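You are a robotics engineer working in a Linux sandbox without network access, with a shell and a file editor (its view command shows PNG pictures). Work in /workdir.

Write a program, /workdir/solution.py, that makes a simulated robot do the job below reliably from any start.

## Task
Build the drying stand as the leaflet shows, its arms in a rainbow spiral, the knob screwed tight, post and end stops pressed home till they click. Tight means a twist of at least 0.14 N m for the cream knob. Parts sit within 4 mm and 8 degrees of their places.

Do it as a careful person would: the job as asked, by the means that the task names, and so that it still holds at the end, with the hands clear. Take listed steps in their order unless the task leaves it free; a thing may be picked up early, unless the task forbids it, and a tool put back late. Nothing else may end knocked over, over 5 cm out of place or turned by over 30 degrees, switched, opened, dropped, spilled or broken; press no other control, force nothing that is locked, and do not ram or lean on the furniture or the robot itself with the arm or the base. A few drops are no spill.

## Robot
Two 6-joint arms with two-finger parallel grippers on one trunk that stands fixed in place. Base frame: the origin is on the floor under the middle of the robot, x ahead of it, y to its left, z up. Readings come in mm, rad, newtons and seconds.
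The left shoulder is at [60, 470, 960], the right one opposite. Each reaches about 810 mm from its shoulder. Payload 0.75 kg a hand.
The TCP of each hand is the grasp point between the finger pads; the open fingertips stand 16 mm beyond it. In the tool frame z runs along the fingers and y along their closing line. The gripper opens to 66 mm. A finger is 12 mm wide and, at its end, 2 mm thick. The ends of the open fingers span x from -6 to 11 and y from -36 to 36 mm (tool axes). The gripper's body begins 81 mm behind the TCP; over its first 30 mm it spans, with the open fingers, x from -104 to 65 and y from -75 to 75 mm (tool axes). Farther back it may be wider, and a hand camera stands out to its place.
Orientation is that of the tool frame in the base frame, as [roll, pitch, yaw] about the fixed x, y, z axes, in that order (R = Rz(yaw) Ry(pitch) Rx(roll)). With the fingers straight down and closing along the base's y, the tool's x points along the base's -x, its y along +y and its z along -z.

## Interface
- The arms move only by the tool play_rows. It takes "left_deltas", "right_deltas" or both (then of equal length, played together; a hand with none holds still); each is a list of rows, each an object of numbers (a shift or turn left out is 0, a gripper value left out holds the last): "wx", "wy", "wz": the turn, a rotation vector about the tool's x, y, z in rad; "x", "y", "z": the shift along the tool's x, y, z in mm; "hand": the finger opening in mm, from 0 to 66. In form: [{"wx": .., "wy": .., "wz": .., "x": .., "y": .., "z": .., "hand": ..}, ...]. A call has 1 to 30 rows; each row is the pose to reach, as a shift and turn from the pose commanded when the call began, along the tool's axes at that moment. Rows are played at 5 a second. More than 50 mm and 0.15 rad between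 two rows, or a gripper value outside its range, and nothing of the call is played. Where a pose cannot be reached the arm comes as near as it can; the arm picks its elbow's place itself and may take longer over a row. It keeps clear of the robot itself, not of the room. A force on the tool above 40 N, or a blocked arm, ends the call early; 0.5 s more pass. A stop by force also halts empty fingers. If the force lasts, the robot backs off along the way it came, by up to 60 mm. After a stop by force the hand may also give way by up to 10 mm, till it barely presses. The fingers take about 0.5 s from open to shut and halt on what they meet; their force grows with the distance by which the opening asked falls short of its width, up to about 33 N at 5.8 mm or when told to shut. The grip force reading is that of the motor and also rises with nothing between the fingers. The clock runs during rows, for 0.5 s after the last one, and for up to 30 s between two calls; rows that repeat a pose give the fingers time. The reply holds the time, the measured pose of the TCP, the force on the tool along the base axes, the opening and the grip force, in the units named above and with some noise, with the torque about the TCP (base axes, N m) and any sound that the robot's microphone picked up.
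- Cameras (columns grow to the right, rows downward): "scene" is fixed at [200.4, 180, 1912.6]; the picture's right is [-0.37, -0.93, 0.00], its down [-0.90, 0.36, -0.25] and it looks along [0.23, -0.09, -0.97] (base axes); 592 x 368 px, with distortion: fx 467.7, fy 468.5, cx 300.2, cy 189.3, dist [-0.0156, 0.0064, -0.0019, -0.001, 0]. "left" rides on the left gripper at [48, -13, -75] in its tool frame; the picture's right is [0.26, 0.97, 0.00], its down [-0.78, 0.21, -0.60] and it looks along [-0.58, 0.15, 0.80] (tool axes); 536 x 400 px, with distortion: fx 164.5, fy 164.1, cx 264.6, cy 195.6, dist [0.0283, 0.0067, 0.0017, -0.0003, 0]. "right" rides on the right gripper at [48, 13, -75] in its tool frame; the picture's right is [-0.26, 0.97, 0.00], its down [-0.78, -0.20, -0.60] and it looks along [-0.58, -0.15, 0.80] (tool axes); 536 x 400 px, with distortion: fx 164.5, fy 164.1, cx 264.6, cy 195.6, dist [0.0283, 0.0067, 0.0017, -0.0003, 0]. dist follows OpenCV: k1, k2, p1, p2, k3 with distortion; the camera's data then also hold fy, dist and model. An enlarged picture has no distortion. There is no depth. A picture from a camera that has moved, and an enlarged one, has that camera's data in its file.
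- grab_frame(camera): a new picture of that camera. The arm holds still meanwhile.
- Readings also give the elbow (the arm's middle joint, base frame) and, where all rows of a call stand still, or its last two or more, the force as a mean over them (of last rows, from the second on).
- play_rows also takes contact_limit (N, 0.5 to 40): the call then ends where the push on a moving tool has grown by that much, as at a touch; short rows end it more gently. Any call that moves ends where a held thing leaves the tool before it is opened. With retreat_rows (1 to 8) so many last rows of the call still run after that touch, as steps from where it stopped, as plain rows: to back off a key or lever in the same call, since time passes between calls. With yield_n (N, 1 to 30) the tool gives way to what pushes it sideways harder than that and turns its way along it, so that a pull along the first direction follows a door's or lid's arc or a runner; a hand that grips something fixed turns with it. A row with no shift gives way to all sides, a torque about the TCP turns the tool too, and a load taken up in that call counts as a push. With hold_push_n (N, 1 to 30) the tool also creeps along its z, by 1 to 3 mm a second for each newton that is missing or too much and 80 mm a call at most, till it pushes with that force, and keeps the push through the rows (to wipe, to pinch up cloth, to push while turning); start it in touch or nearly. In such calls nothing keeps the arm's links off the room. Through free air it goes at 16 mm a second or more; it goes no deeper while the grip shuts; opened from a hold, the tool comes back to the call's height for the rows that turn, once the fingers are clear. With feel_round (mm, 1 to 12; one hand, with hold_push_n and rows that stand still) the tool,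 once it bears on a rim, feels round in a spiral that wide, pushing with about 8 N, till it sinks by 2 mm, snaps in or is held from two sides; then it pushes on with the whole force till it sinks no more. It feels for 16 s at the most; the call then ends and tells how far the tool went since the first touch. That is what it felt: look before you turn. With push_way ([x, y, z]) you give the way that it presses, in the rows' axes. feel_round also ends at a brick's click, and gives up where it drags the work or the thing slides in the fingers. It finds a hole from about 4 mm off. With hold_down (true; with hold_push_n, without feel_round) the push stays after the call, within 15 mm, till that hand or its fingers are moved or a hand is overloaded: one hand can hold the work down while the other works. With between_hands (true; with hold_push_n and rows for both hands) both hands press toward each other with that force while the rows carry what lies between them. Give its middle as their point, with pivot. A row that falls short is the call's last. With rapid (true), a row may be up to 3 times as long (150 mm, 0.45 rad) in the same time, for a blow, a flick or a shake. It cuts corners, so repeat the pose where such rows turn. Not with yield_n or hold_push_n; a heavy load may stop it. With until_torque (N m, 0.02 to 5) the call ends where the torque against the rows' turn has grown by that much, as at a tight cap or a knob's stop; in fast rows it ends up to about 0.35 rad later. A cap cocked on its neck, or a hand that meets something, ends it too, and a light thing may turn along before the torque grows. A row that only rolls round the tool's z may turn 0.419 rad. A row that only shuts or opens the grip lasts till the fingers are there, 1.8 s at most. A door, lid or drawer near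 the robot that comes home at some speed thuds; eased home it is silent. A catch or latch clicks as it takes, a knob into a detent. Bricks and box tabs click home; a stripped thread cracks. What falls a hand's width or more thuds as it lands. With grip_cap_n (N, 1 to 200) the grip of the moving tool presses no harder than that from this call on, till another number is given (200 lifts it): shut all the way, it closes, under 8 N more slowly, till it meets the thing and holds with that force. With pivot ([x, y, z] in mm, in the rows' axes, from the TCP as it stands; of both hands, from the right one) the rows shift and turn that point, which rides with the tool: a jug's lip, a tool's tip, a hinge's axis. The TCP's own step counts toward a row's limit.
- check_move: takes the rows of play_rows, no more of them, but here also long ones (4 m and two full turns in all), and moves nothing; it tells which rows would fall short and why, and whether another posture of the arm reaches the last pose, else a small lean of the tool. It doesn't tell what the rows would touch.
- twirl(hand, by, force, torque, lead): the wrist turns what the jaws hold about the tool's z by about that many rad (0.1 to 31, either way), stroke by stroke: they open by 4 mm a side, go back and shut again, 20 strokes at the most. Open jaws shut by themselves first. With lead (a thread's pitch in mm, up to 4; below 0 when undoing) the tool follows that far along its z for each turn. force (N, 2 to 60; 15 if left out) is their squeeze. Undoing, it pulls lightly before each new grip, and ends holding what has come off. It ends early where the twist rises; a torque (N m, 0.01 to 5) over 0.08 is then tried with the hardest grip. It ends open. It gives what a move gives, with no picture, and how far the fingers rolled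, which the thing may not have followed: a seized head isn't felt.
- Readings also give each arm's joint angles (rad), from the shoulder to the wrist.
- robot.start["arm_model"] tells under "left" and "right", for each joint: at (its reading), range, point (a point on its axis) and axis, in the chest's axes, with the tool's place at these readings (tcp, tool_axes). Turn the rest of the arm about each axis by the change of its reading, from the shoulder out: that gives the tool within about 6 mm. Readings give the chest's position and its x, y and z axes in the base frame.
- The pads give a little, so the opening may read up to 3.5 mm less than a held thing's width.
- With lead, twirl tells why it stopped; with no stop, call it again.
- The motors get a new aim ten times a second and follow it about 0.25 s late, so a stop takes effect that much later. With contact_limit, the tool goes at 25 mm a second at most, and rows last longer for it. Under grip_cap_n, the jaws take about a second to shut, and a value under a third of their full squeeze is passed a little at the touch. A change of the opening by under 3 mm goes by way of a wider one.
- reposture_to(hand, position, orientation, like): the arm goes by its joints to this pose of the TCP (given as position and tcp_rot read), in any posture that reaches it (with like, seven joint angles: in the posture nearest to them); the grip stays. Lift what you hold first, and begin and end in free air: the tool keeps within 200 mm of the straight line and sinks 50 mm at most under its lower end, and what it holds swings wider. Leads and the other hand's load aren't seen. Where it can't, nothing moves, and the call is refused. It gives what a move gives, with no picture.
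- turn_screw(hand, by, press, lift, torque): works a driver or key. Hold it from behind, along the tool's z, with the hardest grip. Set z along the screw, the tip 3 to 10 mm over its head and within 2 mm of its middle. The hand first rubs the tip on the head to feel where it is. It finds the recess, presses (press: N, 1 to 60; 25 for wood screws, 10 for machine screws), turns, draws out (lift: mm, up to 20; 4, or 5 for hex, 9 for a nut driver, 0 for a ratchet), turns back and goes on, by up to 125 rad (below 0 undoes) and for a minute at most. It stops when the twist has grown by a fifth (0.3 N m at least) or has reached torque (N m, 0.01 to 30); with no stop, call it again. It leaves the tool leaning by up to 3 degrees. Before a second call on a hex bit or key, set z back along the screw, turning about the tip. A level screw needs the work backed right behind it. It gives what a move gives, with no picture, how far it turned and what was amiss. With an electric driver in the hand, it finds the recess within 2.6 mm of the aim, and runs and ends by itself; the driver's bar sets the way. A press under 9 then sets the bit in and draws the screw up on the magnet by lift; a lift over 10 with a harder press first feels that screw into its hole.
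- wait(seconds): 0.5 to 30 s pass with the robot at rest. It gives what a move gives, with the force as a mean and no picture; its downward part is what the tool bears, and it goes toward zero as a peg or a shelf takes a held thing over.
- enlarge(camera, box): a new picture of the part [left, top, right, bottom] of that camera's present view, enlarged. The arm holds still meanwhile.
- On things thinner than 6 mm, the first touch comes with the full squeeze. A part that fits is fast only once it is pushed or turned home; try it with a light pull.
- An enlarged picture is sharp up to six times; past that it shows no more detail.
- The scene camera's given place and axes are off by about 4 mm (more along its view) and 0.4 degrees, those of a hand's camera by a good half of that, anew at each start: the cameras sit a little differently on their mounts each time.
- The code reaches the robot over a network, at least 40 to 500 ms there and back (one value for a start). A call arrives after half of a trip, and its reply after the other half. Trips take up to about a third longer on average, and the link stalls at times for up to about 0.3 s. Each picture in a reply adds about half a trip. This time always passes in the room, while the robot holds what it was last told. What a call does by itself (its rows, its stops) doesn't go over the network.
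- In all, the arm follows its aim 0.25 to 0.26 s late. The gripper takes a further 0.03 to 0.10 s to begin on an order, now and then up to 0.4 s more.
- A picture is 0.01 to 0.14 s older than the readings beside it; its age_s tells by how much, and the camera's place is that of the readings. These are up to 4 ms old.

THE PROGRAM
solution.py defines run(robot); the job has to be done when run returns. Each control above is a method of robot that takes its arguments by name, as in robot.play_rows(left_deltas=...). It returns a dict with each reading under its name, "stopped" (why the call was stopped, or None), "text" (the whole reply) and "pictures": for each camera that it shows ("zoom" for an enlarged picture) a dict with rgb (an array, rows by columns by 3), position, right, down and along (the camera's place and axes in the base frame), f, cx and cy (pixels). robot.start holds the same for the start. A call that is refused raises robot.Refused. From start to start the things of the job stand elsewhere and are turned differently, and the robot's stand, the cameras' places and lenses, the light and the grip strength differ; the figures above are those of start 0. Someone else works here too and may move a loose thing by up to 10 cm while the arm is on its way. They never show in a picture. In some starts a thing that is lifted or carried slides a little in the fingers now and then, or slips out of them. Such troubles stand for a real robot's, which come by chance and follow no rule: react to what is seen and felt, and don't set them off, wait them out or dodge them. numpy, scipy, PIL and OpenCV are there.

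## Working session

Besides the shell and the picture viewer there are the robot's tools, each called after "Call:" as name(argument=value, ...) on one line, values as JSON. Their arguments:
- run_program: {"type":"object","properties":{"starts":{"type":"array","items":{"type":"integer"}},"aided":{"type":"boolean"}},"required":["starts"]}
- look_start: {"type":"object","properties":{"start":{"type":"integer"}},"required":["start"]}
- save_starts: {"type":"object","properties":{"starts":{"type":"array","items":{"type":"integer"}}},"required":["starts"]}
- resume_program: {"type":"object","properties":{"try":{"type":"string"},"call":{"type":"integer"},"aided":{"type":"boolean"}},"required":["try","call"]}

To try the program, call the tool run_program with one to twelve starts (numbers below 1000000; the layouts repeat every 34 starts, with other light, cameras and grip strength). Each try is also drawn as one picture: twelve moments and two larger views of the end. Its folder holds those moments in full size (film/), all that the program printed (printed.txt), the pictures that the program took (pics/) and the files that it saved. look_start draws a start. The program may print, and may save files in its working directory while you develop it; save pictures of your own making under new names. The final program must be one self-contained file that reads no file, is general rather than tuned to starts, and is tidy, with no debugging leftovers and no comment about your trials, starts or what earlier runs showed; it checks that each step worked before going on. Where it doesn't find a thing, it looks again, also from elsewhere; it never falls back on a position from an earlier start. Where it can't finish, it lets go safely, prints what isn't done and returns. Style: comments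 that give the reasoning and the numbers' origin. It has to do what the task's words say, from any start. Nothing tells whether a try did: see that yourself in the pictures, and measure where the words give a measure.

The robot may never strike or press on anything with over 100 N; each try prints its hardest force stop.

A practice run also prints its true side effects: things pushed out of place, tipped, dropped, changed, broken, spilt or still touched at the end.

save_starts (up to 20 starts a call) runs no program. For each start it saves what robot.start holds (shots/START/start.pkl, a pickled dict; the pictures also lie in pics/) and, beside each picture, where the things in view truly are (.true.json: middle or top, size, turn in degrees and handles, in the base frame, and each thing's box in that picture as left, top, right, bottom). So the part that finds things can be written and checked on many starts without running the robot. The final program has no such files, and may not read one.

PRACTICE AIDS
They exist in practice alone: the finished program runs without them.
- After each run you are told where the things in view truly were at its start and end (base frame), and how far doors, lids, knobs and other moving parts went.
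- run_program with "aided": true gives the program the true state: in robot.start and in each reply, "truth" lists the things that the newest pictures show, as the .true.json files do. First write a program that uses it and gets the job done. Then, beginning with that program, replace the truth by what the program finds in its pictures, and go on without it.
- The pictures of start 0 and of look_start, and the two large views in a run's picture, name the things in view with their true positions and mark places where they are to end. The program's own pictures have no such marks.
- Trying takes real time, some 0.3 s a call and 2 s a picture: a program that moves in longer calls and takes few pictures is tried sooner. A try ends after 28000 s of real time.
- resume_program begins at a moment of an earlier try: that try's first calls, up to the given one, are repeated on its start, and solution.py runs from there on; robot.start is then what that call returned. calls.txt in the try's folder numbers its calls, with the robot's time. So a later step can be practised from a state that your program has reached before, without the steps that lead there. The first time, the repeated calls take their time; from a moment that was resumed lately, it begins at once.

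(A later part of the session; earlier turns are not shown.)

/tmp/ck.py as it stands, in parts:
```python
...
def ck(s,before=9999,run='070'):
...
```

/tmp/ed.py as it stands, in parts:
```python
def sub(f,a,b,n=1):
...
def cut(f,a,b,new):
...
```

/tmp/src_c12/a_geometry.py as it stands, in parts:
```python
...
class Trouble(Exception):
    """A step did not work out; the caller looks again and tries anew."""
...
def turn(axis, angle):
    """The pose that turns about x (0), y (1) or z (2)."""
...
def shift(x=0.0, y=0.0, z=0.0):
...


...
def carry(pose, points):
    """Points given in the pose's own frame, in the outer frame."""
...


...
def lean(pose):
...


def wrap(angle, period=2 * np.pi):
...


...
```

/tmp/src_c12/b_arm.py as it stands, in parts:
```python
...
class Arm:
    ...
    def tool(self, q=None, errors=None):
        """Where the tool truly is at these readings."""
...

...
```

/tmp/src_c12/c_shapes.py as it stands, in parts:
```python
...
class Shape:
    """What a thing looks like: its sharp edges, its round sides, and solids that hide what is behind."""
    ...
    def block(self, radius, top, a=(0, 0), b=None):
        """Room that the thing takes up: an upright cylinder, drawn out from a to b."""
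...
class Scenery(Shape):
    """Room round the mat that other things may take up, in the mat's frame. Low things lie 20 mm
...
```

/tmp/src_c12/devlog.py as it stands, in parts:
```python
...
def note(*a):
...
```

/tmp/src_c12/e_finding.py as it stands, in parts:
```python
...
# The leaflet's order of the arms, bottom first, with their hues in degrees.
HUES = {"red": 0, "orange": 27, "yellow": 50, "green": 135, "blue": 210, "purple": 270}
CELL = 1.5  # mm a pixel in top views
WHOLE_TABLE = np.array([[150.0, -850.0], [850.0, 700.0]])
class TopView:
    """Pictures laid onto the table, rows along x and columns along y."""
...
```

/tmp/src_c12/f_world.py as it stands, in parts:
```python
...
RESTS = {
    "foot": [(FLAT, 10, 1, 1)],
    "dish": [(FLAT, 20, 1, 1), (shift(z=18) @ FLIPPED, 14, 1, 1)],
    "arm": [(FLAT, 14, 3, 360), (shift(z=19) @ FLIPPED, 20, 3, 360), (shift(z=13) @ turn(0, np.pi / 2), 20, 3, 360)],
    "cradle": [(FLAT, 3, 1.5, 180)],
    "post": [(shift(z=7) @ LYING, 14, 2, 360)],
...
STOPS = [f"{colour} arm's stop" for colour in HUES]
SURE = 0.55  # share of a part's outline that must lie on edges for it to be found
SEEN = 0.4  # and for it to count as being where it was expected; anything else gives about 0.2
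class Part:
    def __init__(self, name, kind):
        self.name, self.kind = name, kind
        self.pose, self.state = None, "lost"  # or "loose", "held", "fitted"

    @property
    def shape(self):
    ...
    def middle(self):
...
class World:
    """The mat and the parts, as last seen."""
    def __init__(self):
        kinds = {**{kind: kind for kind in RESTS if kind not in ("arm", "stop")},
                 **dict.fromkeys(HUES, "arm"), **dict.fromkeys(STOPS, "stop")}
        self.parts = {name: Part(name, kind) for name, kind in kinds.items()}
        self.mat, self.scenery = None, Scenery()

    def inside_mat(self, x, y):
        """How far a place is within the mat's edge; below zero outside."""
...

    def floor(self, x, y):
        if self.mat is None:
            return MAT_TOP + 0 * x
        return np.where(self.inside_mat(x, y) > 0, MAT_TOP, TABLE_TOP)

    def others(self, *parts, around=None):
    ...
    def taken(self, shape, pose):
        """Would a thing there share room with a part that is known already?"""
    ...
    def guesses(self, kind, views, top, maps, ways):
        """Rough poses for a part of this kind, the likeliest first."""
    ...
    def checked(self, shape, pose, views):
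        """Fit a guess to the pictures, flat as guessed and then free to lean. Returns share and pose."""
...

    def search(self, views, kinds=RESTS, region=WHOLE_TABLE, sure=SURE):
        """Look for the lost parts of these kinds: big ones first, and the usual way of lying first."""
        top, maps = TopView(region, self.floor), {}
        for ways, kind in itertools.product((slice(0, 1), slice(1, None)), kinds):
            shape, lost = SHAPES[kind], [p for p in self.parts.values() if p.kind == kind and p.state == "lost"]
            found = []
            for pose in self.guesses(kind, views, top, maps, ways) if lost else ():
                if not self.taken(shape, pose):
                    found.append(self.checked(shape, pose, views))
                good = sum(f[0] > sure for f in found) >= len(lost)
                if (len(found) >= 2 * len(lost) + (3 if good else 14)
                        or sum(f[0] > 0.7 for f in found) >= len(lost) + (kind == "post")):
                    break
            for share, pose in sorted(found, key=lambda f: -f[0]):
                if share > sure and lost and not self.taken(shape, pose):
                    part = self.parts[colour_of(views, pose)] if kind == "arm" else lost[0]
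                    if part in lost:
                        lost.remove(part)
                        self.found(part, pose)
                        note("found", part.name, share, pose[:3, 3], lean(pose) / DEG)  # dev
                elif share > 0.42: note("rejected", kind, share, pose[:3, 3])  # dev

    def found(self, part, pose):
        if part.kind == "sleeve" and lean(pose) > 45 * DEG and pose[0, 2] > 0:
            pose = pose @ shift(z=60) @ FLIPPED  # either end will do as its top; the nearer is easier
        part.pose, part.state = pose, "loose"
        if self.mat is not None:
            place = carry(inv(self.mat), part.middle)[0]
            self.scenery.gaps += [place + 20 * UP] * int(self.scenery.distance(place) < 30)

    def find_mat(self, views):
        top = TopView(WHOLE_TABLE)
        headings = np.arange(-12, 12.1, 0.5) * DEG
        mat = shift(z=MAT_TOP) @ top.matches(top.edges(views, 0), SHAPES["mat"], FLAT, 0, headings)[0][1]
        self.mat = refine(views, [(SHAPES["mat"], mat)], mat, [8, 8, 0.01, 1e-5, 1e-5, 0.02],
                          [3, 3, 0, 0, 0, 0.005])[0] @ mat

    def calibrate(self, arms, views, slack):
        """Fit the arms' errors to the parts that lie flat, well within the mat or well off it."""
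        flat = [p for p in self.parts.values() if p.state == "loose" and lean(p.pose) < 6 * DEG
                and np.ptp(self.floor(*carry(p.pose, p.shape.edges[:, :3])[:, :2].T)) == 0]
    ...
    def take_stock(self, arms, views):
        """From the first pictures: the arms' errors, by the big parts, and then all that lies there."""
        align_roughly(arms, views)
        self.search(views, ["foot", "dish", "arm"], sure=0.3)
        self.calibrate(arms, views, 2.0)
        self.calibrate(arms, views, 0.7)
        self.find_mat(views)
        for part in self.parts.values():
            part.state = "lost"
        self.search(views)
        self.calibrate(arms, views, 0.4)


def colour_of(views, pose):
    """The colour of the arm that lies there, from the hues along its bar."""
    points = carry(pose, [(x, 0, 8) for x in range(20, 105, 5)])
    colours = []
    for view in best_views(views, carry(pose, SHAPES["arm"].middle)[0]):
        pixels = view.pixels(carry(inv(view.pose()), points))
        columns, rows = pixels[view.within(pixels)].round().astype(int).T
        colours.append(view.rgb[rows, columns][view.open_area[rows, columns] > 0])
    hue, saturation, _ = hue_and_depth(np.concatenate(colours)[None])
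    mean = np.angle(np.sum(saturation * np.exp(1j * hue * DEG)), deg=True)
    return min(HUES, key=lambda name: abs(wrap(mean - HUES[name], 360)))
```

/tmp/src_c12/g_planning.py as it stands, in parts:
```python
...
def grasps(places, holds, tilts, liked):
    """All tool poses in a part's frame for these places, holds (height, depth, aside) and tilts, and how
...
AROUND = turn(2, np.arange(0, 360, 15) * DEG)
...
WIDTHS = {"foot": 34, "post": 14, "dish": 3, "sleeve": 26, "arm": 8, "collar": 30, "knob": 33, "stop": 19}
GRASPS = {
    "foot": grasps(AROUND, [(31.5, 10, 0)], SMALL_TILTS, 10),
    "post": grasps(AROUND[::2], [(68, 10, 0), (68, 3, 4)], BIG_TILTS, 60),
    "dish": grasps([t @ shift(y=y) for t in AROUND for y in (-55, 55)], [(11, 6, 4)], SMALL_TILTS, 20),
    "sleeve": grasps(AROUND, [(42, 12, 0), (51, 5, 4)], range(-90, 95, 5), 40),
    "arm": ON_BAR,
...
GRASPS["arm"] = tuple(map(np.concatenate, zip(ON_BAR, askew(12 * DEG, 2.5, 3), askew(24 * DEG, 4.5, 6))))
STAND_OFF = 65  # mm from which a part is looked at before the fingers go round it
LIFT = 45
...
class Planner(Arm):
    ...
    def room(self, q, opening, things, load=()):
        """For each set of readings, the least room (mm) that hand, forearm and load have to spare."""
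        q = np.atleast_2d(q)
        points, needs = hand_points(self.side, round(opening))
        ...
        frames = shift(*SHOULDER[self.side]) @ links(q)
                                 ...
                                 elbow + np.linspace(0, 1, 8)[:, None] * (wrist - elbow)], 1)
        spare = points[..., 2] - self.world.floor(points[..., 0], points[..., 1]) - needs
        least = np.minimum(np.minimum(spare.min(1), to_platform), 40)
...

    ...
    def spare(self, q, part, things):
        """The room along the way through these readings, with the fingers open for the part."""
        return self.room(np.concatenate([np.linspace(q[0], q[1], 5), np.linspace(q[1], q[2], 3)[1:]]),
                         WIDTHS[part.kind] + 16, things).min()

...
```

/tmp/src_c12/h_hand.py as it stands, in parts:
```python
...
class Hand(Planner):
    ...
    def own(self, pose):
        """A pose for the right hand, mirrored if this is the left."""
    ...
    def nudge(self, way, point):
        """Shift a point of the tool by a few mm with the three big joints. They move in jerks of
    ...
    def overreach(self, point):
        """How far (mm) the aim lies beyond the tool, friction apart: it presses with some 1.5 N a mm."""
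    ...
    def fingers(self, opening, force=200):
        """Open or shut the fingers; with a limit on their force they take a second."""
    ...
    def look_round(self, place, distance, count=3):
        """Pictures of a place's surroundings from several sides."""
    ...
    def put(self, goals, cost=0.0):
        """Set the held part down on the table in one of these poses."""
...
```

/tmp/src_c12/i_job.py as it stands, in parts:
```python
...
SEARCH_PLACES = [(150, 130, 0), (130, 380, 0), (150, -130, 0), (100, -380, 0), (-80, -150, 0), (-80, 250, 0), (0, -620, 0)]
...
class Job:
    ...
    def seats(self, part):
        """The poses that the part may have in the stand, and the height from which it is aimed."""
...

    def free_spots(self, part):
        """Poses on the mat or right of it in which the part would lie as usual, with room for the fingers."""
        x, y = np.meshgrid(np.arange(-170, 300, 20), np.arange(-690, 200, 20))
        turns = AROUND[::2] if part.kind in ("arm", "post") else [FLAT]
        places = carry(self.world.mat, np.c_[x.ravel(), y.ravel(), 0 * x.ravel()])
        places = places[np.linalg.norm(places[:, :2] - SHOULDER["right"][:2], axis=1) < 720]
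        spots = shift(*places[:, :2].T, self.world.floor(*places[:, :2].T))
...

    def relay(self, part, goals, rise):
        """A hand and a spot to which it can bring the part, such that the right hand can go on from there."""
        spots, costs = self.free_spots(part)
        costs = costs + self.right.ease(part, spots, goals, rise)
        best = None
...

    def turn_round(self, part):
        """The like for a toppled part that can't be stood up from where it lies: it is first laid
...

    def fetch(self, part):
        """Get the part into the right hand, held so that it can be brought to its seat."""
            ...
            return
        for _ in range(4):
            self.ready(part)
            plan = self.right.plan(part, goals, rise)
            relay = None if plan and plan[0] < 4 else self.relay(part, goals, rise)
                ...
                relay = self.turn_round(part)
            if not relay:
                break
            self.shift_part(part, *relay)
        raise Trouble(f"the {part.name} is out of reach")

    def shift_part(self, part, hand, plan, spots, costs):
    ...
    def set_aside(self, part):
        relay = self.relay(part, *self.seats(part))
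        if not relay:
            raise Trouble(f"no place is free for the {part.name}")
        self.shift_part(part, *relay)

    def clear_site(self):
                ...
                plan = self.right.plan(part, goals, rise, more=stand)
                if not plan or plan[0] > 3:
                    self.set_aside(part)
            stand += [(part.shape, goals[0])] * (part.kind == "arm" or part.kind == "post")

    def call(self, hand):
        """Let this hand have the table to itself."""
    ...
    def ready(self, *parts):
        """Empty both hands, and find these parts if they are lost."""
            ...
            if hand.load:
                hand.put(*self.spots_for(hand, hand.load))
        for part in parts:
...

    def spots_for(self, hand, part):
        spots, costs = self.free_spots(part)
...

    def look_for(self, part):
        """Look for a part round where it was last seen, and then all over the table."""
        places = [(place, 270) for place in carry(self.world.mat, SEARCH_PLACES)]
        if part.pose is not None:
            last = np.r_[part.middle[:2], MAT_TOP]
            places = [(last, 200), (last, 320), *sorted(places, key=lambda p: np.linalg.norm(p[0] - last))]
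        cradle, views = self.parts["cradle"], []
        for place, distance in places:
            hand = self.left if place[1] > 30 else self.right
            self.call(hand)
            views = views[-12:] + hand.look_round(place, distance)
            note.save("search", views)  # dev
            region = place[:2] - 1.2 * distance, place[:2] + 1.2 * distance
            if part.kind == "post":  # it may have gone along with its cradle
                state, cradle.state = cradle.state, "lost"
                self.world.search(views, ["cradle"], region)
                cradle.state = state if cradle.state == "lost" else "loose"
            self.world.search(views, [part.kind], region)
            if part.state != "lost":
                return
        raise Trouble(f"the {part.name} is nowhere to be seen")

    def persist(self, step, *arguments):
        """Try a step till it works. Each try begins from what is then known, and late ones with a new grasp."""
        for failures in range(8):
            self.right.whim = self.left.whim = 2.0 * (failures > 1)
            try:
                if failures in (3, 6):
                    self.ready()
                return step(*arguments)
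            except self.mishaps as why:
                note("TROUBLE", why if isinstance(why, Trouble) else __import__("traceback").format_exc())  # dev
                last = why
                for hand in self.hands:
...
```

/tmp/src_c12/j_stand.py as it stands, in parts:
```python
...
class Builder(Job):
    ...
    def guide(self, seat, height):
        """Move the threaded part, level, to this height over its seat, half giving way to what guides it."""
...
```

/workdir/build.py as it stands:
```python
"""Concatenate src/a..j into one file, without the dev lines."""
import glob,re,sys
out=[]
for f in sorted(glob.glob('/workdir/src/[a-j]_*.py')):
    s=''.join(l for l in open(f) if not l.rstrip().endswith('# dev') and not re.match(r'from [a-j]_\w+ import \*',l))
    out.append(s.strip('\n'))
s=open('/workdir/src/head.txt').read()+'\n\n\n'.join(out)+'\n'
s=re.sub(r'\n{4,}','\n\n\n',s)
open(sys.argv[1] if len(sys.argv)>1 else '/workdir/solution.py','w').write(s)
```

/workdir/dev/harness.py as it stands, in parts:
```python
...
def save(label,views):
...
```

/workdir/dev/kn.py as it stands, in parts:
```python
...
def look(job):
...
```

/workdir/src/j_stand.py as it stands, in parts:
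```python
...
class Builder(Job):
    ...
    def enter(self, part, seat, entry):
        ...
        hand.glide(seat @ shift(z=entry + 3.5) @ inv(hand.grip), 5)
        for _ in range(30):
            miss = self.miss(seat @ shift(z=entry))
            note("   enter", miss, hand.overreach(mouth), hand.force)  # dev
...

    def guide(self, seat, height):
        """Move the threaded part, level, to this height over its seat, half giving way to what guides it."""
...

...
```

```bash
cd /workdir; for a in "24 1322 1337" "24 1368 1381" "28 1046 1060" "30 1086 1099" "31 812 827" "25 1060 1076" "24 1212 1228"; do set -- $a; echo "== $1"; sed -n "$2,$3p" runs/070_start$1/log.txt | grep -v "move\|lookout" | cut -c1-140; done
```

```text
== 24
1314    enter [0.2 1.5 2.1] [-0.5 -0.0 -1.7] [3.9 -1.1 2.3]
1315    enter [-1.8 0.7 1.8] [0.1 -0.2 -1.9] [-5.4 2.7 -1.9]
1316    enter [-1.4 0.5 2.6] [1.1 -0.5 -2.7] [-7.2 2.8 -1.5]
1317    enter [1.0 -0.9 2.7] [0.6 -0.2 -3.3] [-2.5 1.5 0.2]
1318    enter [-0.8 -0.6 2.2] [-0.0 -0.0 -0.4] [7.7 -3.5 -0.2]
1319    enter [-0.9 -0.5 2.2] [0.6 0.1 0.4] [-5.6 0.3 -1.0]
1320    enter [-0.6 -0.4 2.4] [1.1 0.3 0.0] [-4.9 1.3 -1.0]
1321    enter [0.2 0.1 2.6] [0.9 0.0 -0.5] [-3.1 1.4 -0.2]
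1322    enter [1.3 0.9 2.5] [-0.1 -0.2 -3.1] [-1.8 0.5 -0.2]
1323    enter [-0.7 1.0 2.5] [0.1 -0.7 0.0] [5.4 -1.8 0.2]
1324    enter [-0.4 -0.0 2.6] [0.1 -0.3 0.1] [-3.3 1.0 -1.6]
1325    enter [0.2 -0.4 2.8] [0.2 -0.1 -2.1] [-0.6 1.1 -0.4]
1326    enter [0.0 -0.3 1.9] [-0.1 0.0 -4.0] [1.3 -1.1 2.2]
1327 TROUBLE the purple arm's stop doesn't go in
== 24
1355    enter [1.0 -0.8 1.0] [0.4 -0.2 -0.5] [5.1 -2.1 -0.9]
1356    enter [1.0 -0.7 1.1] [-0.4 0.1 -0.6] [6.0 -1.8 0.2]
1357    enter [0.4 -0.6 0.4] [-0.7 0.2 0.1] [8.3 -3.1 1.2]
1358    enter [-0.5 -0.0 -0.3] [-0.1 0.0 0.8] [8.6 -3.0 0.3]
1359    enter [-0.6 -0.3 0.4] [1.1 -0.4 -1.2] [-7.4 1.9 -1.7]
1360    enter [0.2 -0.4 1.4] [1.9 -0.4 -0.8] [-8.0 2.9 -2.2]
1361    enter [1.2 0.3 -0.0] [1.2 -0.5 -0.9] [-3.7 1.4 -0.1]
1362    enter [0.5 -0.2 -0.2] [0.9 -0.3 -0.8] [1.4 0.8 -1.2]
1363    enter [0.9 -0.5 -0.3] [0.1 -0.0 -2.3] [-0.6 0.2 1.2]
1364    enter [0.4 0.5 -1.1] [-0.1 -0.5 -1.7] [6.3 -0.3 -0.2]
1365    enter [0.9 -0.0 -1.2] [-0.8 0.1 -1.7] [7.2 -2.0 2.4]
1366    enter [-0.4 -0.2 -3.5] [-0.0 -0.1 -0.0] [8.5 -2.3 1.1]
1368 TROUBLE the purple arm's stop doesn't go in
== 28
 958   hold purple arm's stop 0.77 [-0.0 0.1 0.0 0.1 -0.1 0.0] 17.90
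 959   base 0.53 0.53 [0.3 -2.1 2.5] [0.8 -0.0 -2.1]
 961   hold purple arm's stop 0.75 [0.3 -0.2 0.2 0.0 -0.0 -0.0] 17.90
 962   base 0.34 0.38 [1.4 -3.7 -1.1] [0.8 -0.0 -2.1]
 963    enter [0.8 2.2 5.0] [-0.2 -2.4 -1.7] [1.1 -0.1 1.6]
 964    enter [0.2 0.2 4.0] [-0.7 -2.9 -2.2] [0.9 0.5 1.9]
 965    enter [0.1 0.2 2.5] [-0.2 -1.4 -2.9] [-0.7 1.1 1.4]
 966    enter [0.4 0.0 2.1] [-0.3 -0.1 -4.6] [1.5 -0.3 2.2]
 967 TROUBLE the purple arm's stop doesn't go in
== 30
 996   hold purple arm's stop 0.80 [-2.6 -0.7 0.6 -0.2 -0.3 0.1] 18.00
 997 CHECKPOINT purple arm's stop held clock 1695.30 real 1896
 999   hold purple arm's stop 0.84 [-0.5 -0.1 0.3 0.0 -0.0 -0.1] 18.00
1000   base 0.52 0.52 [-1.6 -0.7 0.7] [0.6 -0.2 -2.3]
1002   hold purple arm's stop 0.81 [0.0 0.0 0.4 -0.0 -0.0 -0.0] 18.00
1003   base 0.38 0.37 [0.4 -2.2 -1.4] [0.6 -0.2 -2.3]
1004    enter [1.0 1.2 7.1] [-0.5 -0.2 -4.5] [0.6 -0.4 1.8]
1005 TROUBLE the purple arm's stop doesn't go in
== 31
 769   hold red arm's stop 0.66 [-0.3 -0.9 0.3 0.1 0.3 -0.0] 17.60
 770   base 0.53 0.53 [1.4 0.2 0.9] [0.2 0.4 -0.4]
 772   hold red arm's stop 0.65 [0.3 0.2 -0.3 0.0 -0.1 0.0] 17.60
 773   base 0.46 0.46 [1.5 -0.1 0.5] [0.2 0.4 -0.4]
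 774    enter [0.5 0.9 6.7] [-0.1 0.7 -3.0] [-0.1 -0.1 2.7]
 775    enter [-0.1 1.2 3.7] [-0.1 0.1 -2.0] [-1.9 0.8 1.5]
 776    enter [0.2 1.5 2.3] [-0.4 -0.6 -2.3] [-5.8 1.7 1.1]
 777    enter [-0.0 0.9 2.5] [-0.5 -1.1 -2.8] [-6.6 3.0 -0.2]
 778    enter [-0.0 -0.4 2.2] [-0.5 -0.4 -2.9] [-6.7 2.7 0.3]
 779    enter [-0.0 -0.3 0.8] [-0.3 0.1 -3.5] [-5.5 2.5 0.2]
 780    enter [0.5 -0.8 -0.4] [-0.3 0.1 -4.2] [-4.4 2.2 0.6]
 781 TROUBLE the red arm's stop doesn't go in
== 25
 969   hold purple arm's stop 0.77 [-0.7 0.7 0.1 0.2 -0.1 -0.0] 17.60
 970   base 0.58 0.58 [-2.3 -0.7 -1.4] [0.6 -0.8 -1.4]
 972   hold purple arm's stop 0.75 [-0.3 -0.2 0.0 -0.1 0.2 0.0] 17.60
 973   base 0.49 0.49 [-2.2 -0.8 -1.2] [0.6 -0.8 -1.4]
 974    enter [0.7 1.2 4.3] [-0.7 -1.3 -0.9] [1.1 0.5 1.8]
 975    enter [0.5 0.2 3.1] [-0.6 -1.4 -0.2] [0.8 0.1 2.0]
 976    enter [0.7 0.2 0.7] [-1.0 -0.4 -0.9] [1.0 -0.2 2.3]
 977    enter [-0.4 1.0 0.0] [-0.5 -1.0 0.1] [5.2 -1.3 0.9]
 978    enter [0.1 0.1 0.5] [-0.4 -0.7 -0.0] [-2.6 2.9 -1.0]
 979    enter [-0.1 -0.5 -1.1] [-0.2 0.1 -0.6] [-2.0 0.7 -0.2]
 980    enter [-0.0 0.3 -4.5] [0.0 0.0 0.0] [-3.2 0.9 -1.0]
 981    enter [-0.3 0.1 -5.7] [0.1 -0.1 -0.4] [-3.1 1.4 1.1]
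 982   gap 0.52 7.02
 983 TROUBLE the purple arm's stop sits on top of its peg
== 24
1143   hold blue arm's stop 0.82 [-0.1 -0.1 0.1 0.0 0.0 0.0] 17.80
1144   base 0.52 0.50 [0.4 0.9 0.1] [0.5 0.1 0.8]
1145    enter [0.2 0.4 5.3] [-0.4 -0.7 -1.5] [0.3 0.2 2.9]
1146    enter [0.1 0.5 3.6] [-0.4 -0.8 -1.8] [0.6 -0.1 2.2]
1147    enter [-0.7 -1.3 0.3] [0.4 0.3 -0.8] [-3.7 2.5 -1.0]
1148    enter [0.1 -0.4 0.4] [0.1 0.2 0.0] [0.4 -1.5 0.0]
1149    enter [0.9 -0.9 0.7] [-0.3 0.2 -0.7] [0.8 -1.9 0.9]
1150    enter [-0.1 -0.0 -0.9] [-0.4 0.3 0.1] [5.6 -3.4 0.6]
1151    enter [-1.9 1.2 -2.8] [-0.1 0.0 -1.2] [-2.2 1.8 1.0]
1152    enter [-1.5 1.0 -4.7] [0.2 -0.1 -2.0] [-6.7 3.6 1.0]
1153   gap 0.45 2.85
1155 REPLY  heard: thud
1157   look_at blue arm's stop 0.16 0.16 [4.3 -3.0 -1.7] [0.3 -6.3 -0.2]
1157   alone 0.16
1157 TROUBLE the blue arm's stop is not where it was
```

```bash
cd /workdir; cat > /tmp/e.py <<'EOF'
from ed import *
# colours
sub('e_finding.py','HUES = {"red": 0, "orange": 27, "yellow": 50, "green": 135, "blue": 210, "purple": 270}','HUES = {"red": 2, "orange": 35, "yellow": 53, "green": 127, "blue": 209, "purple": 280}')
sub('f_world.py','''        self.pose, self.state = None, "lost"  # or "loose", "held", "fitted"
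''','''        self.pose, self.state = None, "lost"  # or "loose", "held", "fitted"
        self.hue = None  # of an arm, as it was seen
''')
sub('f_world.py','''        self.mat, self.scenery = None, Scenery()
''','''        self.mat, self.scenery = None, Scenery()
        self.letdowns = []  # kind and place of finds that came to nothing
''')
sub('f_world.py','''    def floor(self, x, y):
        if self.mat is None:
            return MAT_TOP + 0 * x
        return np.where(self.inside_mat(x, y) > 0, MAT_TOP, TABLE_TOP)
''','''    def floor(self, x, y, margin=0):
        if self.mat is None:
            return MAT_TOP + 0 * x
        return np.where(self.inside_mat(x, y) > -margin, MAT_TOP, TABLE_TOP)

    def on_table(self, place):
        """The table ends 20 mm before the mat and 335 mm right of it; its edges look much like a post."""
        return self.mat is None or np.all(carry(inv(self.mat), place)[0, :2] > (-188, -748))
''')
cut('f_world.py','    def search(self, views','    def found(self','''    def search(self, views, kinds=RESTS, region=WHOLE_TABLE, sure=SURE):
        """Look for the lost parts of these kinds: big ones first, and the usual way of lying first.
        Returns the places where something was nearly taken for one."""
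        top, maps, doubts = TopView(region, self.floor), {}, []
        for ways, kind in itertools.product((slice(0, 1), slice(1, None)), kinds):
            shape, found = SHAPES[kind], []
            lost = sum(p.kind == kind and p.state == "lost" for p in self.parts.values())
            for pose in self.guesses(kind, views, top, maps, ways) if lost else ():
                place = carry(pose, shape.middle)[0]
                if self.on_table(place) and not self.taken(shape, pose):
                    share, pose = self.checked(shape, pose, views)
                    found.append((share - 0.08 * sum(kind == k and np.linalg.norm(place - p) < 40 for k, p in self.letdowns), pose))
                good = sum(f[0] > sure for f in found) >= lost
                if len(found) >= 2 * lost + (3 if good else 14) or sum(f[0] > 0.7 for f in found) >= lost + (kind == "post"):
                    break
            for share, pose in sorted(found, key=lambda f: -f[0]):
                if share > sure and not self.taken(shape, pose):
                    self.claim(kind, pose, views)
                    note("found", kind, share, pose[:3, 3], lean(pose) / DEG)  # dev
                elif SEEN + 0.02 < share <= sure:
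                    doubts.append((share, carry(pose, shape.middle)[0]))
                    note("rejected", kind, share, pose[:3, 3])  # dev
        return [place for _, place in sorted(doubts, key=lambda d: -d[0])]

    def claim(self, kind, pose, views):
        """Take what lies there for a lost part of its kind, and if it is an arm, of its colour."""
        hue = hue_of(views, pose) if kind == "arm" else None
        for part in [self.arm_of(hue)] if kind == "arm" else self.parts.values():
            if part.kind == kind and part.state == "lost":
                part.hue = hue
                note("claimed", part.name, hue)  # dev
                return self.found(part, pose)

    def arm_of(self, hue):
        """Bright light turns orange towards yellow, so of these two the redder one is the orange."""
        part = self.parts[min(HUES, key=lambda name: abs(wrap(hue - HUES[name], 360)))]
        other = self.parts.get({"orange": "yellow", "yellow": "orange"}.get(part.name))
        if other and other.state == "lost" and part.state != "lost" and abs(hue - part.hue) > 5:
            if (hue > part.hue) == (other.name == "yellow"):
                return other
            if part.state == "loose":
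                other.pose, other.hue, other.state, part.state = part.pose, part.hue, "loose", "lost"
        return part

    def mistrust(self, part):
        """Give a part up for lost. What was taken for it there will count for less."""
        part.state = "lost"
        self.letdowns.append((part.kind, part.middle))

''')
sub('f_world.py','''def colour_of(views, pose):
    """The colour of the arm that lies there, from the hues along its bar."""''','''def hue_of(views, pose):
    """The mean hue along the bar of the arm that lies there."""''')
sub('f_world.py','''    mean = np.angle(np.sum(saturation * np.exp(1j * hue * DEG)), deg=True)
    return min(HUES, key=lambda name: abs(wrap(mean - HUES[name], 360)))''','''    return np.angle(np.sum(saturation * np.exp(1j * hue * DEG)), deg=True)''')
sub('h_hand.py','''            part.state = "lost"
            raise Trouble(f"the {part.name} is not where it was")''','''            self.world.mistrust(part)
            raise Trouble(f"the {part.name} is not where it was")''')
# room
sub('g_planning.py','self.world.floor(points[..., 0], points[..., 1]) - needs','self.world.floor(points[..., 0], points[..., 1], 3) - needs')
sub('g_planning.py','''        """The room along the way through these readings, with the fingers open for the part."""
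        return self.room(np.concatenate([np.linspace(q[0], q[1], 5), np.linspace(q[1], q[2], 3)[1:]]),
                         WIDTHS[part.kind] + 16, things).min()''','''        """The room along the way through these readings, with the fingers open for the part, and shut on it."""
        way, width = np.concatenate([np.linspace(q[0], q[1], 5), np.linspace(q[1], q[2], 3)[1:]]), WIDTHS[part.kind]
        return min(self.room(way, width + 16, things).min(), self.room(q[1], width, [])[0])''')
sub('g_planning.py','''STAND_OFF = 65''','''# A toppled stop may also be taken by its two ends, to be laid down another way.
BY_ENDS = grasps([shift(z=9.75) @ t @ turn(0, way * np.pi / 2) @ shift(z=-9.5) for t in AROUND for way in (-1, 1)],
                 [(9.5, 5, 0)], [0], 60)
GRASPS["stop"] = tuple(map(np.concatenate, zip(GRASPS["stop"], BY_ENDS)))
STAND_OFF = 65''')
# spots
sub('i_job.py','''    def free_spots(self, part):
        """Poses on the mat or right of it in which the part would lie as usual, with room for the fingers."""
        x, y = np.meshgrid(np.arange(-170, 300, 20), np.arange(-690, 200, 20))''','''    def free_spots(self, part, hand):
        """Poses in this hand's reach, on the mat or right of it, in which the part would lie as usual
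        with room for the fingers."""
        x, y = np.meshgrid(np.arange(-170, 300, 20), np.arange(-690, 420, 20))''')
sub('i_job.py','''places[:, :2] - SHOULDER["right"][:2], axis=1) < 720]''','''places[:, :2] - SHOULDER[hand.side][:2], axis=1) < 720]''')
sub('i_job.py','''        spots, costs = self.free_spots(part)
        costs = costs + self.right.ease''','''        spots, costs = self.free_spots(part, self.right)
        costs = costs + self.right.ease''')
sub('i_job.py','''        spots, costs = self.free_spots(part)
        x, y = (''','''        spots, costs = self.free_spots(part, self.right)
        x, y = (''')
sub('i_job.py','''        spots, costs = self.free_spots(part)
        first = np.argsort(costs + np.linalg.norm(spots[:, :2, 3] - hand.tool()[:2, 3], axis=1) / 200)[:150]''','''        """Free spots near the place, for this hand to set the part down on, with their costs."""
        spots, costs = self.free_spots(part, hand)
        costs = costs + np.linalg.norm(spots[:, :2, 3] - place[:2], axis=1) / 200
        first = np.argsort(costs)[:150]''')
sub('i_job.py','def spots_for(self, hand, part):','def spots_for(self, hand, part, place):')
sub('i_job.py','hand.put(*self.spots_for(hand, hand.load))','hand.put(*self.spots_for(hand, hand.load, hand.tool()[:3, 3]))')
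sub('i_job.py','''    def fetch(self, part):''','''    def anywhere(self, part):
        """The like for any free spot at an easy reach; the way on from there is left for later."""
        for hand in self.hands:
            spots, costs = self.spots_for(hand, part, hand.own(shift(450, -200))[:3, 3])
            plan = len(spots) and hand.plan(part, spots, LIFT, cost=costs, seating=False)
            if plan:
                return hand, plan, spots, costs
        return None

    def fetch(self, part):''')
sub('i_job.py','''        for _ in range(4):
            self.ready(part)
            plan = self.right.plan(part, goals, rise)''','''        for shifts in range(4):
            self.ready(part)
            plan = self.right.plan(part, goals, rise)''')
sub('i_job.py','''            if not relay:
                break
            self.shift_part(part, *relay)
        raise Trouble(f"the {part.name} is out of reach")''','''            relay = relay or not shifts and self.anywhere(part)
            if not relay:
                break
            self.shift_part(part, *relay)
        self.world.mistrust(part)
        raise Trouble(f"the {part.name} is out of reach")''')
sub('i_job.py','''        relay = self.relay(part, *self.seats(part))
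        if not relay:
            raise Trouble''','''        relay = self.relay(part, *self.seats(part)) or self.anywhere(part)
        if not relay:
            self.world.mistrust(part)
            raise Trouble''')
sub('i_job.py','''                if not plan or plan[0] > 3:
                    self.set_aside(part)''','''                relay = (not plan or plan[0] > 3) and (self.relay(part, goals, rise) or not plan and self.anywhere(part))
                if relay:
                    self.shift_part(part, *relay)''')
cut('i_job.py','    def look_for(self, part):','    def persist(','''    def look_for(self, part):
        """Look for a part round where it was last seen, and then all over the table. What is nearly
        taken for it gets a closer look."""
        places = [(place, 270) for place in carry(self.world.mat, SEARCH_PLACES)]
        if part.pose is not None:
            last = np.r_[part.middle[:2], MAT_TOP]
            places = [(last, 200), (last, 320), *sorted(places, key=lambda p: np.linalg.norm(p[0] - last))]
        cradle, views, examined = self.parts["cradle"], [], []
        cradled = part.kind == "post" and (cradle.state == "lost" or part.pose is None
                                           or np.linalg.norm(part.middle - cradle.middle) < 40)
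        while places:
            place, distance = places.pop(0)
            hand, close = self.left if place[1] > 30 else self.right, distance < 200
            self.call(hand)
            fresh = hand.look_round(place, distance, 2 if close else 3)
            views = views[-12:] + fresh
            note.save("search", views)  # dev
            region = place[:2] - 1.2 * distance, place[:2] + 1.2 * distance
            if cradled and not close:  # the post may have gone along with its cradle
                state, cradle.state = cradle.state, "lost"
                self.world.search(views, ["cradle"], region)
                cradle.state = state if cradle.state == "lost" else "loose"
            doubts = self.world.search(fresh if close else views, [part.kind], region)
            if part.state != "lost":
                return
            for doubt in doubts[:2]:
                if len(examined) < 5 and all(np.linalg.norm(doubt - other) > 40 for other in examined):
                    examined.append(doubt)
                    places.insert(0, (doubt, min(120 + part.shape.radius, 195)))
        self.world.letdowns.clear()  # they may have been the part after all
        raise Trouble(f"the {part.name} is nowhere to be seen")

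''')
# enter
cut('j_stand.py','        for _ in range(30):\n            miss = self.miss(seat @ shift(z=entry))','    def guide(','''        for step in range(40):
            miss, beyond = self.miss(seat @ shift(z=entry)), -hand.overreach(mouth)[2]
            note("   enter", miss, hand.overreach(mouth), hand.force)  # dev
            aside = np.hypot(*miss[:2])
            # A stop that is out of line needs more of its peg; the knob's thread begins 2.5 mm into its hole.
            depth = (4.5 if aside < 1 else 6.5) if part.kind == "stop" else 1.2 if part.kind == "knob" and beyond > 2 else 3.5
            if miss[2] < -depth:
                return
            if beyond > (4 if hand.force[2] > 3.5 else 8):  # friction alone reads up to 3 N here
                if part.kind == "stop" and miss[2] < -4.5:
                    return
                break
            down = 2.5 if aside < slack * (1 + step / 25) or miss[2] < -1.5 else np.clip(miss[2] - 2, 0, 2)
            hand.nudge(-np.r_[np.clip(miss[:2], -3, 3), down], mouth)
        raise Trouble(f"the {part.name} doesn't go in")

''')
EOF
PYTHONPATH=/tmp python3 /tmp/e.py; cat /tmp/ed.py; grep -n "colour_of" -r src dev/*.py /tmp/ck.py | head
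```

```text
def sub(f,a,b,n=1):
    f='/workdir/src/'+f; s=open(f).read(); assert a in s,(f,a); open(f,'w').write(s.replace(a,b,n))
def cut(f,a,b,new):
    f='/workdir/src/'+f; s=open(f).read(); i=s.index(a); j=s.index(b,i+1) if b else len(s); open(f,'w').write(s[:i]+new+s[j:])grep: src/__pycache__/f_world.cpython-313.pyc: binary file matches
```

```bash
cd /workdir; cat > /tmp/e.py <<'EOF'
from ed import *
sub('f_world.py','''    def on_table(self, place):
        """The table ends 20 mm before the mat and 335 mm right of it; its edges look much like a post."""
        return self.mat is None or np.all(carry(inv(self.mat), place)[0, :2] > (-188, -748))''','''    def on_table(self, place, margin):
        """The table ends 20 mm before the mat and 335 mm right of it; its edges look much like a long part."""
        return self.mat is None or np.all(carry(inv(self.mat), place)[0, :2] - margin > (-200, -760))''')
sub('f_world.py','self.on_table(place) and','self.on_table(place, min(shape.radius / 5, 12)) and')
EOF
PYTHONPATH=/tmp python3 /tmp/e.py; ls dev/ck | grep "070_start2[1246]" | tr '\n' ' '; sed -n 215,240p runs/070_start22/log.txt | grep -v move | cut -c1-150; grep -n "found" runs/070_start22/log.txt | tail -4; cat /tmp/mem.py; ls runs/070_start2[1246]/*.pkl
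```

```text
070_start21_187.npy 070_start21_187.pkl 070_start21_66.npy 070_start21_66.pkl 070_start22_151.npy 070_start22_151.pkl 070_start22_532.npy 070_start22_532.pkl 070_start22_588.npy 070_start22_588.pkl 070_start22_638.npy 070_start22_638.pkl 070_start22_676.npy 070_start22_676.pkl 070_start24_1055.npy 070_start24_1055.pkl 070_start24_1096.npy 070_start24_1096.pkl 070_start24_1138.npy 070_start24_1138.pkl 070_start24_1306.npy 070_start24_1306.pkl 070_start24_1329.npy 070_start24_1329.pkl 070_start24_1370.npy 070_start24_1370.pkl 070_start24_206.npy 070_start24_206.pkl 070_start24_283.npy 070_start24_283.pkl 070_start24_334.npy 070_start24_334.pkl 070_start24_369.npy 070_start24_369.pkl 070_start24_456.npy 070_start24_456.pkl 070_start24_495.npy 070_start24_495.pkl 070_start24_552.npy 070_start24_552.pkl 070_start24_586.npy 070_start24_586.pkl 070_start24_646.npy 070_start24_646.pkl 070_start24_66.npy 070_start24_66.pkl 070_start24_677.npy 070_start24_677.pkl 070_start24_707.npy 070_start24_707.pkl 070_start24_993.npy 070_start24_993.pkl 070_start26_135.npy 070_start26_135.pkl  394 rejected arm 0.45 [284.1 20.1 746.2]
 394 rejected arm 0.45 [288.3 21.3 739.3]
 394 rejected arm 0.43 [285.9 52.7 740.2]
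 403 TROUBLE the orange is nowhere to be seen
 413 found orange 0.62 [340.8 259.1 752.9] 177.07
 413 rejected arm 0.47 [340.5 258.8 753.4]
 413 rejected arm 0.46 [331.4 378.4 748.5]
 413 lane [538.6 156.0 443.9 -68.6 426.5 -308.8 468.6 -503.4] ['collar', 'red', 'yellow']
 416   look_at collar 0.78 0.78 [-0.2 0.6 0.5] [1.3 1.9 -0.9]
 418   look_at collar 0.41 0.04 [-0.1 0.0 0.0] [0.3 1.0 1.7]
 418   alone 0.05
 418 TROUBLE the collar is not where it was
36:  65 found blue arm's stop 0.63 [601.3 -103.5 734.6] 0.02
37:  65 found purple arm's stop 0.62 [562.3 -95.0 734.7] 0.01
227: 413 found orange 0.62 [340.8 259.1 752.9] 177.07
242: 428 found collar 0.66 [441.4 -299.2 736.7] 0.02
from harness import *
import resource,glob
import f_world,e_finding,i_job
def mem(l):
    print(l,'peak',g('VmHWM'),'now',g('VmRSS'),'anon',g('RssAnon'),round(time.process_time()),flush=True)
devlog.OUT[0]=open('/dev/null','w')
mem('import')
job=pickle.load(open(sorted(glob.glob('/workdir/dev/ck/068_start12_*.pkl'),key=lambda f:int(f.split('_')[-1][:-4]))[0],'rb'))[0]
for h in job.hands: h.whim,h.chance=0.,np.random.default_rng(0)
H={h.side:h for h in job.hands}
views=[]
for side,err,mount,d,op,png,_ in pickle.load(open('/workdir/runs/068_start12/survey_65.pkl','rb')):
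    v=View.__new__(View); v.__dict__.update(d); v.arm=H[side]; v.rgb=cv2.imdecode(png,1); v.fingers=fingers_shape(op); v.screens=[(v.fingers,np.eye(4))]; views.append(v)
for h in job.hands: h.errors=0*h.errors
W=job.world; W.mat=None
for p in W.parts.values(): p.state='lost'
mem('views')
align_roughly(job.hands,views); mem('rough'); print(job.right.errors[:6])
W.search(views,["foot","dish","arm"],sure=.3); mem('search')
W.calibrate(job.hands,views,2.); mem('cal')
W.calibrate(job.hands,views,.7); W.find_mat(views); mem('mat')
for p in W.parts.values(): p.state='lost'
W.search(views); mem('search2')
W.calibrate(job.hands,views,.4); mem('cal')
del views
job.lane(); mem('lane')
for n in ('red','post','dish',STOPS[0]):
    p=job.parts[n]; g,r=job.seats(p); job.right.plan(p,g,r); mem('plan '+n); job.relay(p,g,r); mem('relay '+n)
runs/070_start21/search_198.pkl
runs/070_start21/survey_65.pkl
runs/070_start22/search_103.pkl
runs/070_start22/search_112.pkl
runs/070_start22/search_123.pkl
runs/070_start22/search_132.pkl
runs/070_start22/search_141.pkl
runs/070_start22/search_150.pkl
runs/070_start22/search_161.pkl
runs/070_start22/search_170.pkl
runs/070_start22/search_179.pkl
runs/070_start22/search_188.pkl
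runs/070_start22/search_197.pkl
runs/070_start22/search_208.pkl
runs/070_start22/search_217.pkl
runs/070_start22/search_226.pkl
runs/070_start22/search_235.pkl
runs/070_start22/search_245.pkl
runs/070_start22/search_254.pkl
runs/070_start22/search_263.pkl
runs/070_start22/search_272.pkl
runs/070_start22/search_281.pkl
runs/070_start22/search_292.pkl
runs/070_start22/search_301.pkl
runs/070_start22/search_310.pkl
runs/070_start22/search_319.pkl
runs/070_start22/search_329.pkl
runs/070_start22/search_338.pkl
runs/070_start22/search_347.pkl
runs/070_start22/search_356.pkl
runs/070_start22/search_365.pkl
runs/070_start22/search_376.pkl
runs/070_start22/search_385.pkl
runs/070_start22/search_394.pkl
runs/070_start22/search_403.pkl
runs/070_start22/search_413.pkl
runs/070_start22/search_428.pkl
runs/070_start22/search_76.pkl
runs/070_start22/search_85.pkl
runs/070_start22/search_94.pkl
runs/070_start22/survey_65.pkl
runs/070_start24/search_1044.pkl
runs/070_start24/search_1173.pkl
runs/070_start24/search_1182.pkl
runs/070_start24/search_1192.pkl
runs/070_start24/search_1202.pkl
runs/070_start24/search_1212.pkl
runs/070_start24/search_1221.pkl
runs/070_start24/search_1231.pkl
runs/070_start24/search_1240.pkl
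runs/070_start24/search_1250.pkl
runs/070_start24/search_1267.pkl
runs/070_start24/search_1276.pkl
runs/070_start24/search_1286.pkl
runs/070_start24/search_1296.pkl
runs/070_start24/search_90.pkl
runs/070_start24/survey_65.pkl
runs/070_start26/search_106.pkl
runs/070_start26/search_115.pkl
runs/070_start26/search_125.pkl
runs/070_start26/search_134.pkl
runs/070_start26/search_76.pkl
runs/070_start26/search_85.pkl
runs/070_start26/search_95.pkl
runs/070_start26/survey_65.pkl
```

```bash
cd /workdir/dev; export PYTHONPATH=$PYTHONPATH:/workdir/src:/workdir/dev:/tmp; cat > /tmp/t1.py <<'EOF'
from ck import *
import f_world,i_job
s=int(sys.argv[1])
job=ck(s,200)
vs=views(job,s,'survey_65')
for h in job.hands: h.errors=0*h.errors
W=World(); 
W.take_stock(job.hands,vs)
print(s,[ (p.name,round(p.hue)) for p in W.parts.values() if p.kind=='arm' and p.hue is not None],'LOST',[p.name for p in W.parts.values() if p.state=='lost'])
EOF
for s in 21 22 24 26; do python3 /tmp/t1.py $s > /tmp/o$s.txt 2>&1 & done; wait; tail -qn 1 /tmp/o2[1246].txt; grep rejected /tmp/o26.txt | tail -5
cat > /tmp/t2.py <<'EOF'
from ck import *
def fresh(job):
    job.world.letdowns=[]
    for p in job.parts.values(): p.hue=None
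    return job
job=fresh(ck(26,200))
corners,inl=job.lane(); print([p.name for p in inl])
lane = Shape().block(95, 50, corners[-1, :2])
for a, b in itertools.pairwise(corners[:, :2]): lane.block(80, 50, a, b)
job.kept_free = [(lane, shift(z=TABLE_TOP))]
for p in inl:
    t=time.time(); r=job.relay(p,*job.seats(p)); a=job.anywhere(p)
    print(p.name,p.pose[:3,3],r and (r[0].side,r[1][0]),a and (a[0].side,a[1][0],a[1][2][:3,3]),time.time()-t)
job=fresh(ck(24,1060))
for p in job.parts.values():
    if p.kind=='stop' and p.state!='fitted': print(p.name,p.state,p.middle,lean(p.pose)/DEG)
job.right.load=None
p=job.parts[STOPS[1]]
t=time.time(); r=job.relay(p,*job.seats(p)); a=job.turn_round(p)
print(r and (r[0].side,r[1][0]),a and (a[0].side,a[1][0],a[1][2][:3,3],(p.pose@a[1][1])),time.time()-t)
job=fresh(ck(24,1000))
p=job.parts[STOPS[1]]; job.right.load=None
print(p.state,p.middle, job.world.inside_mat(*p.middle[:2]))
pl=job.right.plan(p,*job.seats(p)); print(pl and (pl[0],p.pose@pl[1])); r=job.relay(p,*job.seats(p)); print(r and (r[1][0],p.pose@r[1][1]))
EOF
python3 /tmp/t2.py
```

```text
21 [('red', 5), ('orange', 29), ('yellow', 50), ('green', 120), ('blue', -152), ('purple', -75)] LOST []
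22 [('red', 3), ('orange', 40), ('yellow', 52), ('green', 135), ('blue', -152), ('purple', -87)] LOST []
24 [('red', 2), ('orange', 31), ('yellow', 50), ('green', 131), ('blue', -148), ('purple', -89)] LOST []
26 [('red', 3), ('orange', 34), ('yellow', 49), ('green', 124), ('blue', -152), ('purple', -77)] LOST ["blue arm's stop", "purple arm's stop"]
   0 rejected post 0.48 [216.6 79.2 737.5]
   0 rejected stop 0.53 [448.9 -199.0 734.8]
   0 rejected stop 0.51 [582.9 -214.2 733.2]
['red', 'yellow', 'green', 'blue']
red [341.6 -70.5 736. ] ('right', np.float64(0.8111010305010777)) ('right', np.float64(0.8032782812132919), array([ 495.7, -148.4,  736. ])) 2.5343704223632812
yellow [406.6 -69.6 736. ] ('right', np.float64(0.6693611087750104)) ('right', np.float64(0.8182225786515904), array([ 495.7, -148.4,  736. ])) 2.3048174381256104
green [400.  187.9 736. ] None ('left', np.float64(0.3248564441134675), array([450.5, 231.1, 736. ])) 3.3888943195343018
blue [276.6 -71.4 736. ] ('right', np.float64(0.669810786044241)) ('right', np.float64(0.7896896699971352), array([ 495.7, -148.4,  736. ])) 2.2965075969696045
orange arm's stop loose [ 707.1 -562.6  739.6] 89.99760452149232
yellow arm's stop held [ 522.3 -317.7  789.6] 0.4745198121199095
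green arm's stop loose [ 306.  -167.7  745.4] 0.2015972020822426
blue arm's stop loose [ 591.1 -216.1  746.4] 0.0
purple arm's stop loose [ 530.8 -265.4  746.4] 0.0
None ('right', np.float64(4.677398298494064), array([ 505.7, -159.1,  745.5]), array([[  -0.8,    0.4,    0.5,  701.7],
       [   0.3,    0.9,   -0.2, -561.2],
       [  -0.5,    0. ,   -0.9,  749.1],
       [   0. ,    0. ,    0. ,    1. ]])) 2.9438304901123047
loose [ 623.2 -455.6  740.4] -10.029336178429332
None
(np.float64(2.4232241144686464), array([[  -1. ,    0. ,    0. ,  623.2],
       [   0. ,    1. ,   -0. , -455.6],
       [  -0. ,    0. ,   -1. ,  754. ],
       [   0. ,    0. ,    0. ,    1. ]]))
```

```bash
cd /workdir/dev; export PYTHONPATH=$PYTHONPATH:/workdir/src:/workdir/dev:/tmp; cat t21.py; cat script.py; nproc; cd ..; python3 build.py /tmp/sol.py; wc /tmp/sol.py; grep -n "note\|dev" /tmp/sol.py | head
```

```text
from tools import *
from i_job import *
def mkjob(s):
    st,log=pickle.load(open(f'/workdir/runs/011_start{s}/survey.pkl','rb'))
    errs,W=pickle.load(open(f'/tmp/world{s}.pkl','rb'))
    J=Job(type('R',(),{'start':st,'Refused':KeyError})); J.world=W; J.parts=W.parts; W.scenery=Scenery(); [W.found(p,p.pose) for p in W.parts.values() if p.state=="loose"]
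    for h,e in zip(J.hands,errs): h.world=W; h.errors=e
    return J
def tilt(g,pose):
    T=pose@g; return round(np.arcsin(-T[2,0])/DEG)
import i_job,h_hand
i_job.note=n=lambda *a:None; n.checkpoint=n
def fake(J,out):
    def shift_part(part,hand,plan,spots,costs):
        out.append(f'[{part.name[:3]} {hand.side[0]}{plan[0]:.1f}]'); part.pose=plan[2]
    J.shift_part=shift_part; J.call=lambda h:None
    for h in J.hands:
        h.grab=h.let_go=h.look_at=h.read_socket=lambda *a:None
        def drag(goal,h=h): out.append(f'<{h.side[0]} {goal[0,3]:.0f},{goal[1,3]:.0f}>'); J.parts['foot'].pose=goal
        h.drag=drag
        def take(part,g): 
            plan=J.right.plan(part,*J.seats(part)); out.append(f'{part.name[:3]}:{plan[0]:.1f}t{tilt(g,plan[2])}')
        h.take=take
if __name__=='__main__':
  for s in (STARTS if len(sys.argv)<2 else map(int,sys.argv[1:])):
    J=mkjob(s); out=[]; t=time.time(); fake(J,out)
    try: J.place_foot()
    except Trouble as e: print(s,out,e); continue
    for name in list(PLACES)[1:]:
        p=J.parts[name]
        try:
            if p.state=='loose': J.fetch(p)
        except Trouble as e: out.append(name+':NONE')
        p.pose,p.state=J.seats(p)[0][0],'fitted'
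    print(s,round(time.time()-t),' '.join(out),flush=True)
from harness import *
FROM='070'
def script(job):
    LIMIT[0]=5200
    job.work(); note('UNDONE',job.undone())
2
  2355  16074 127144 /tmp/sol.py
```

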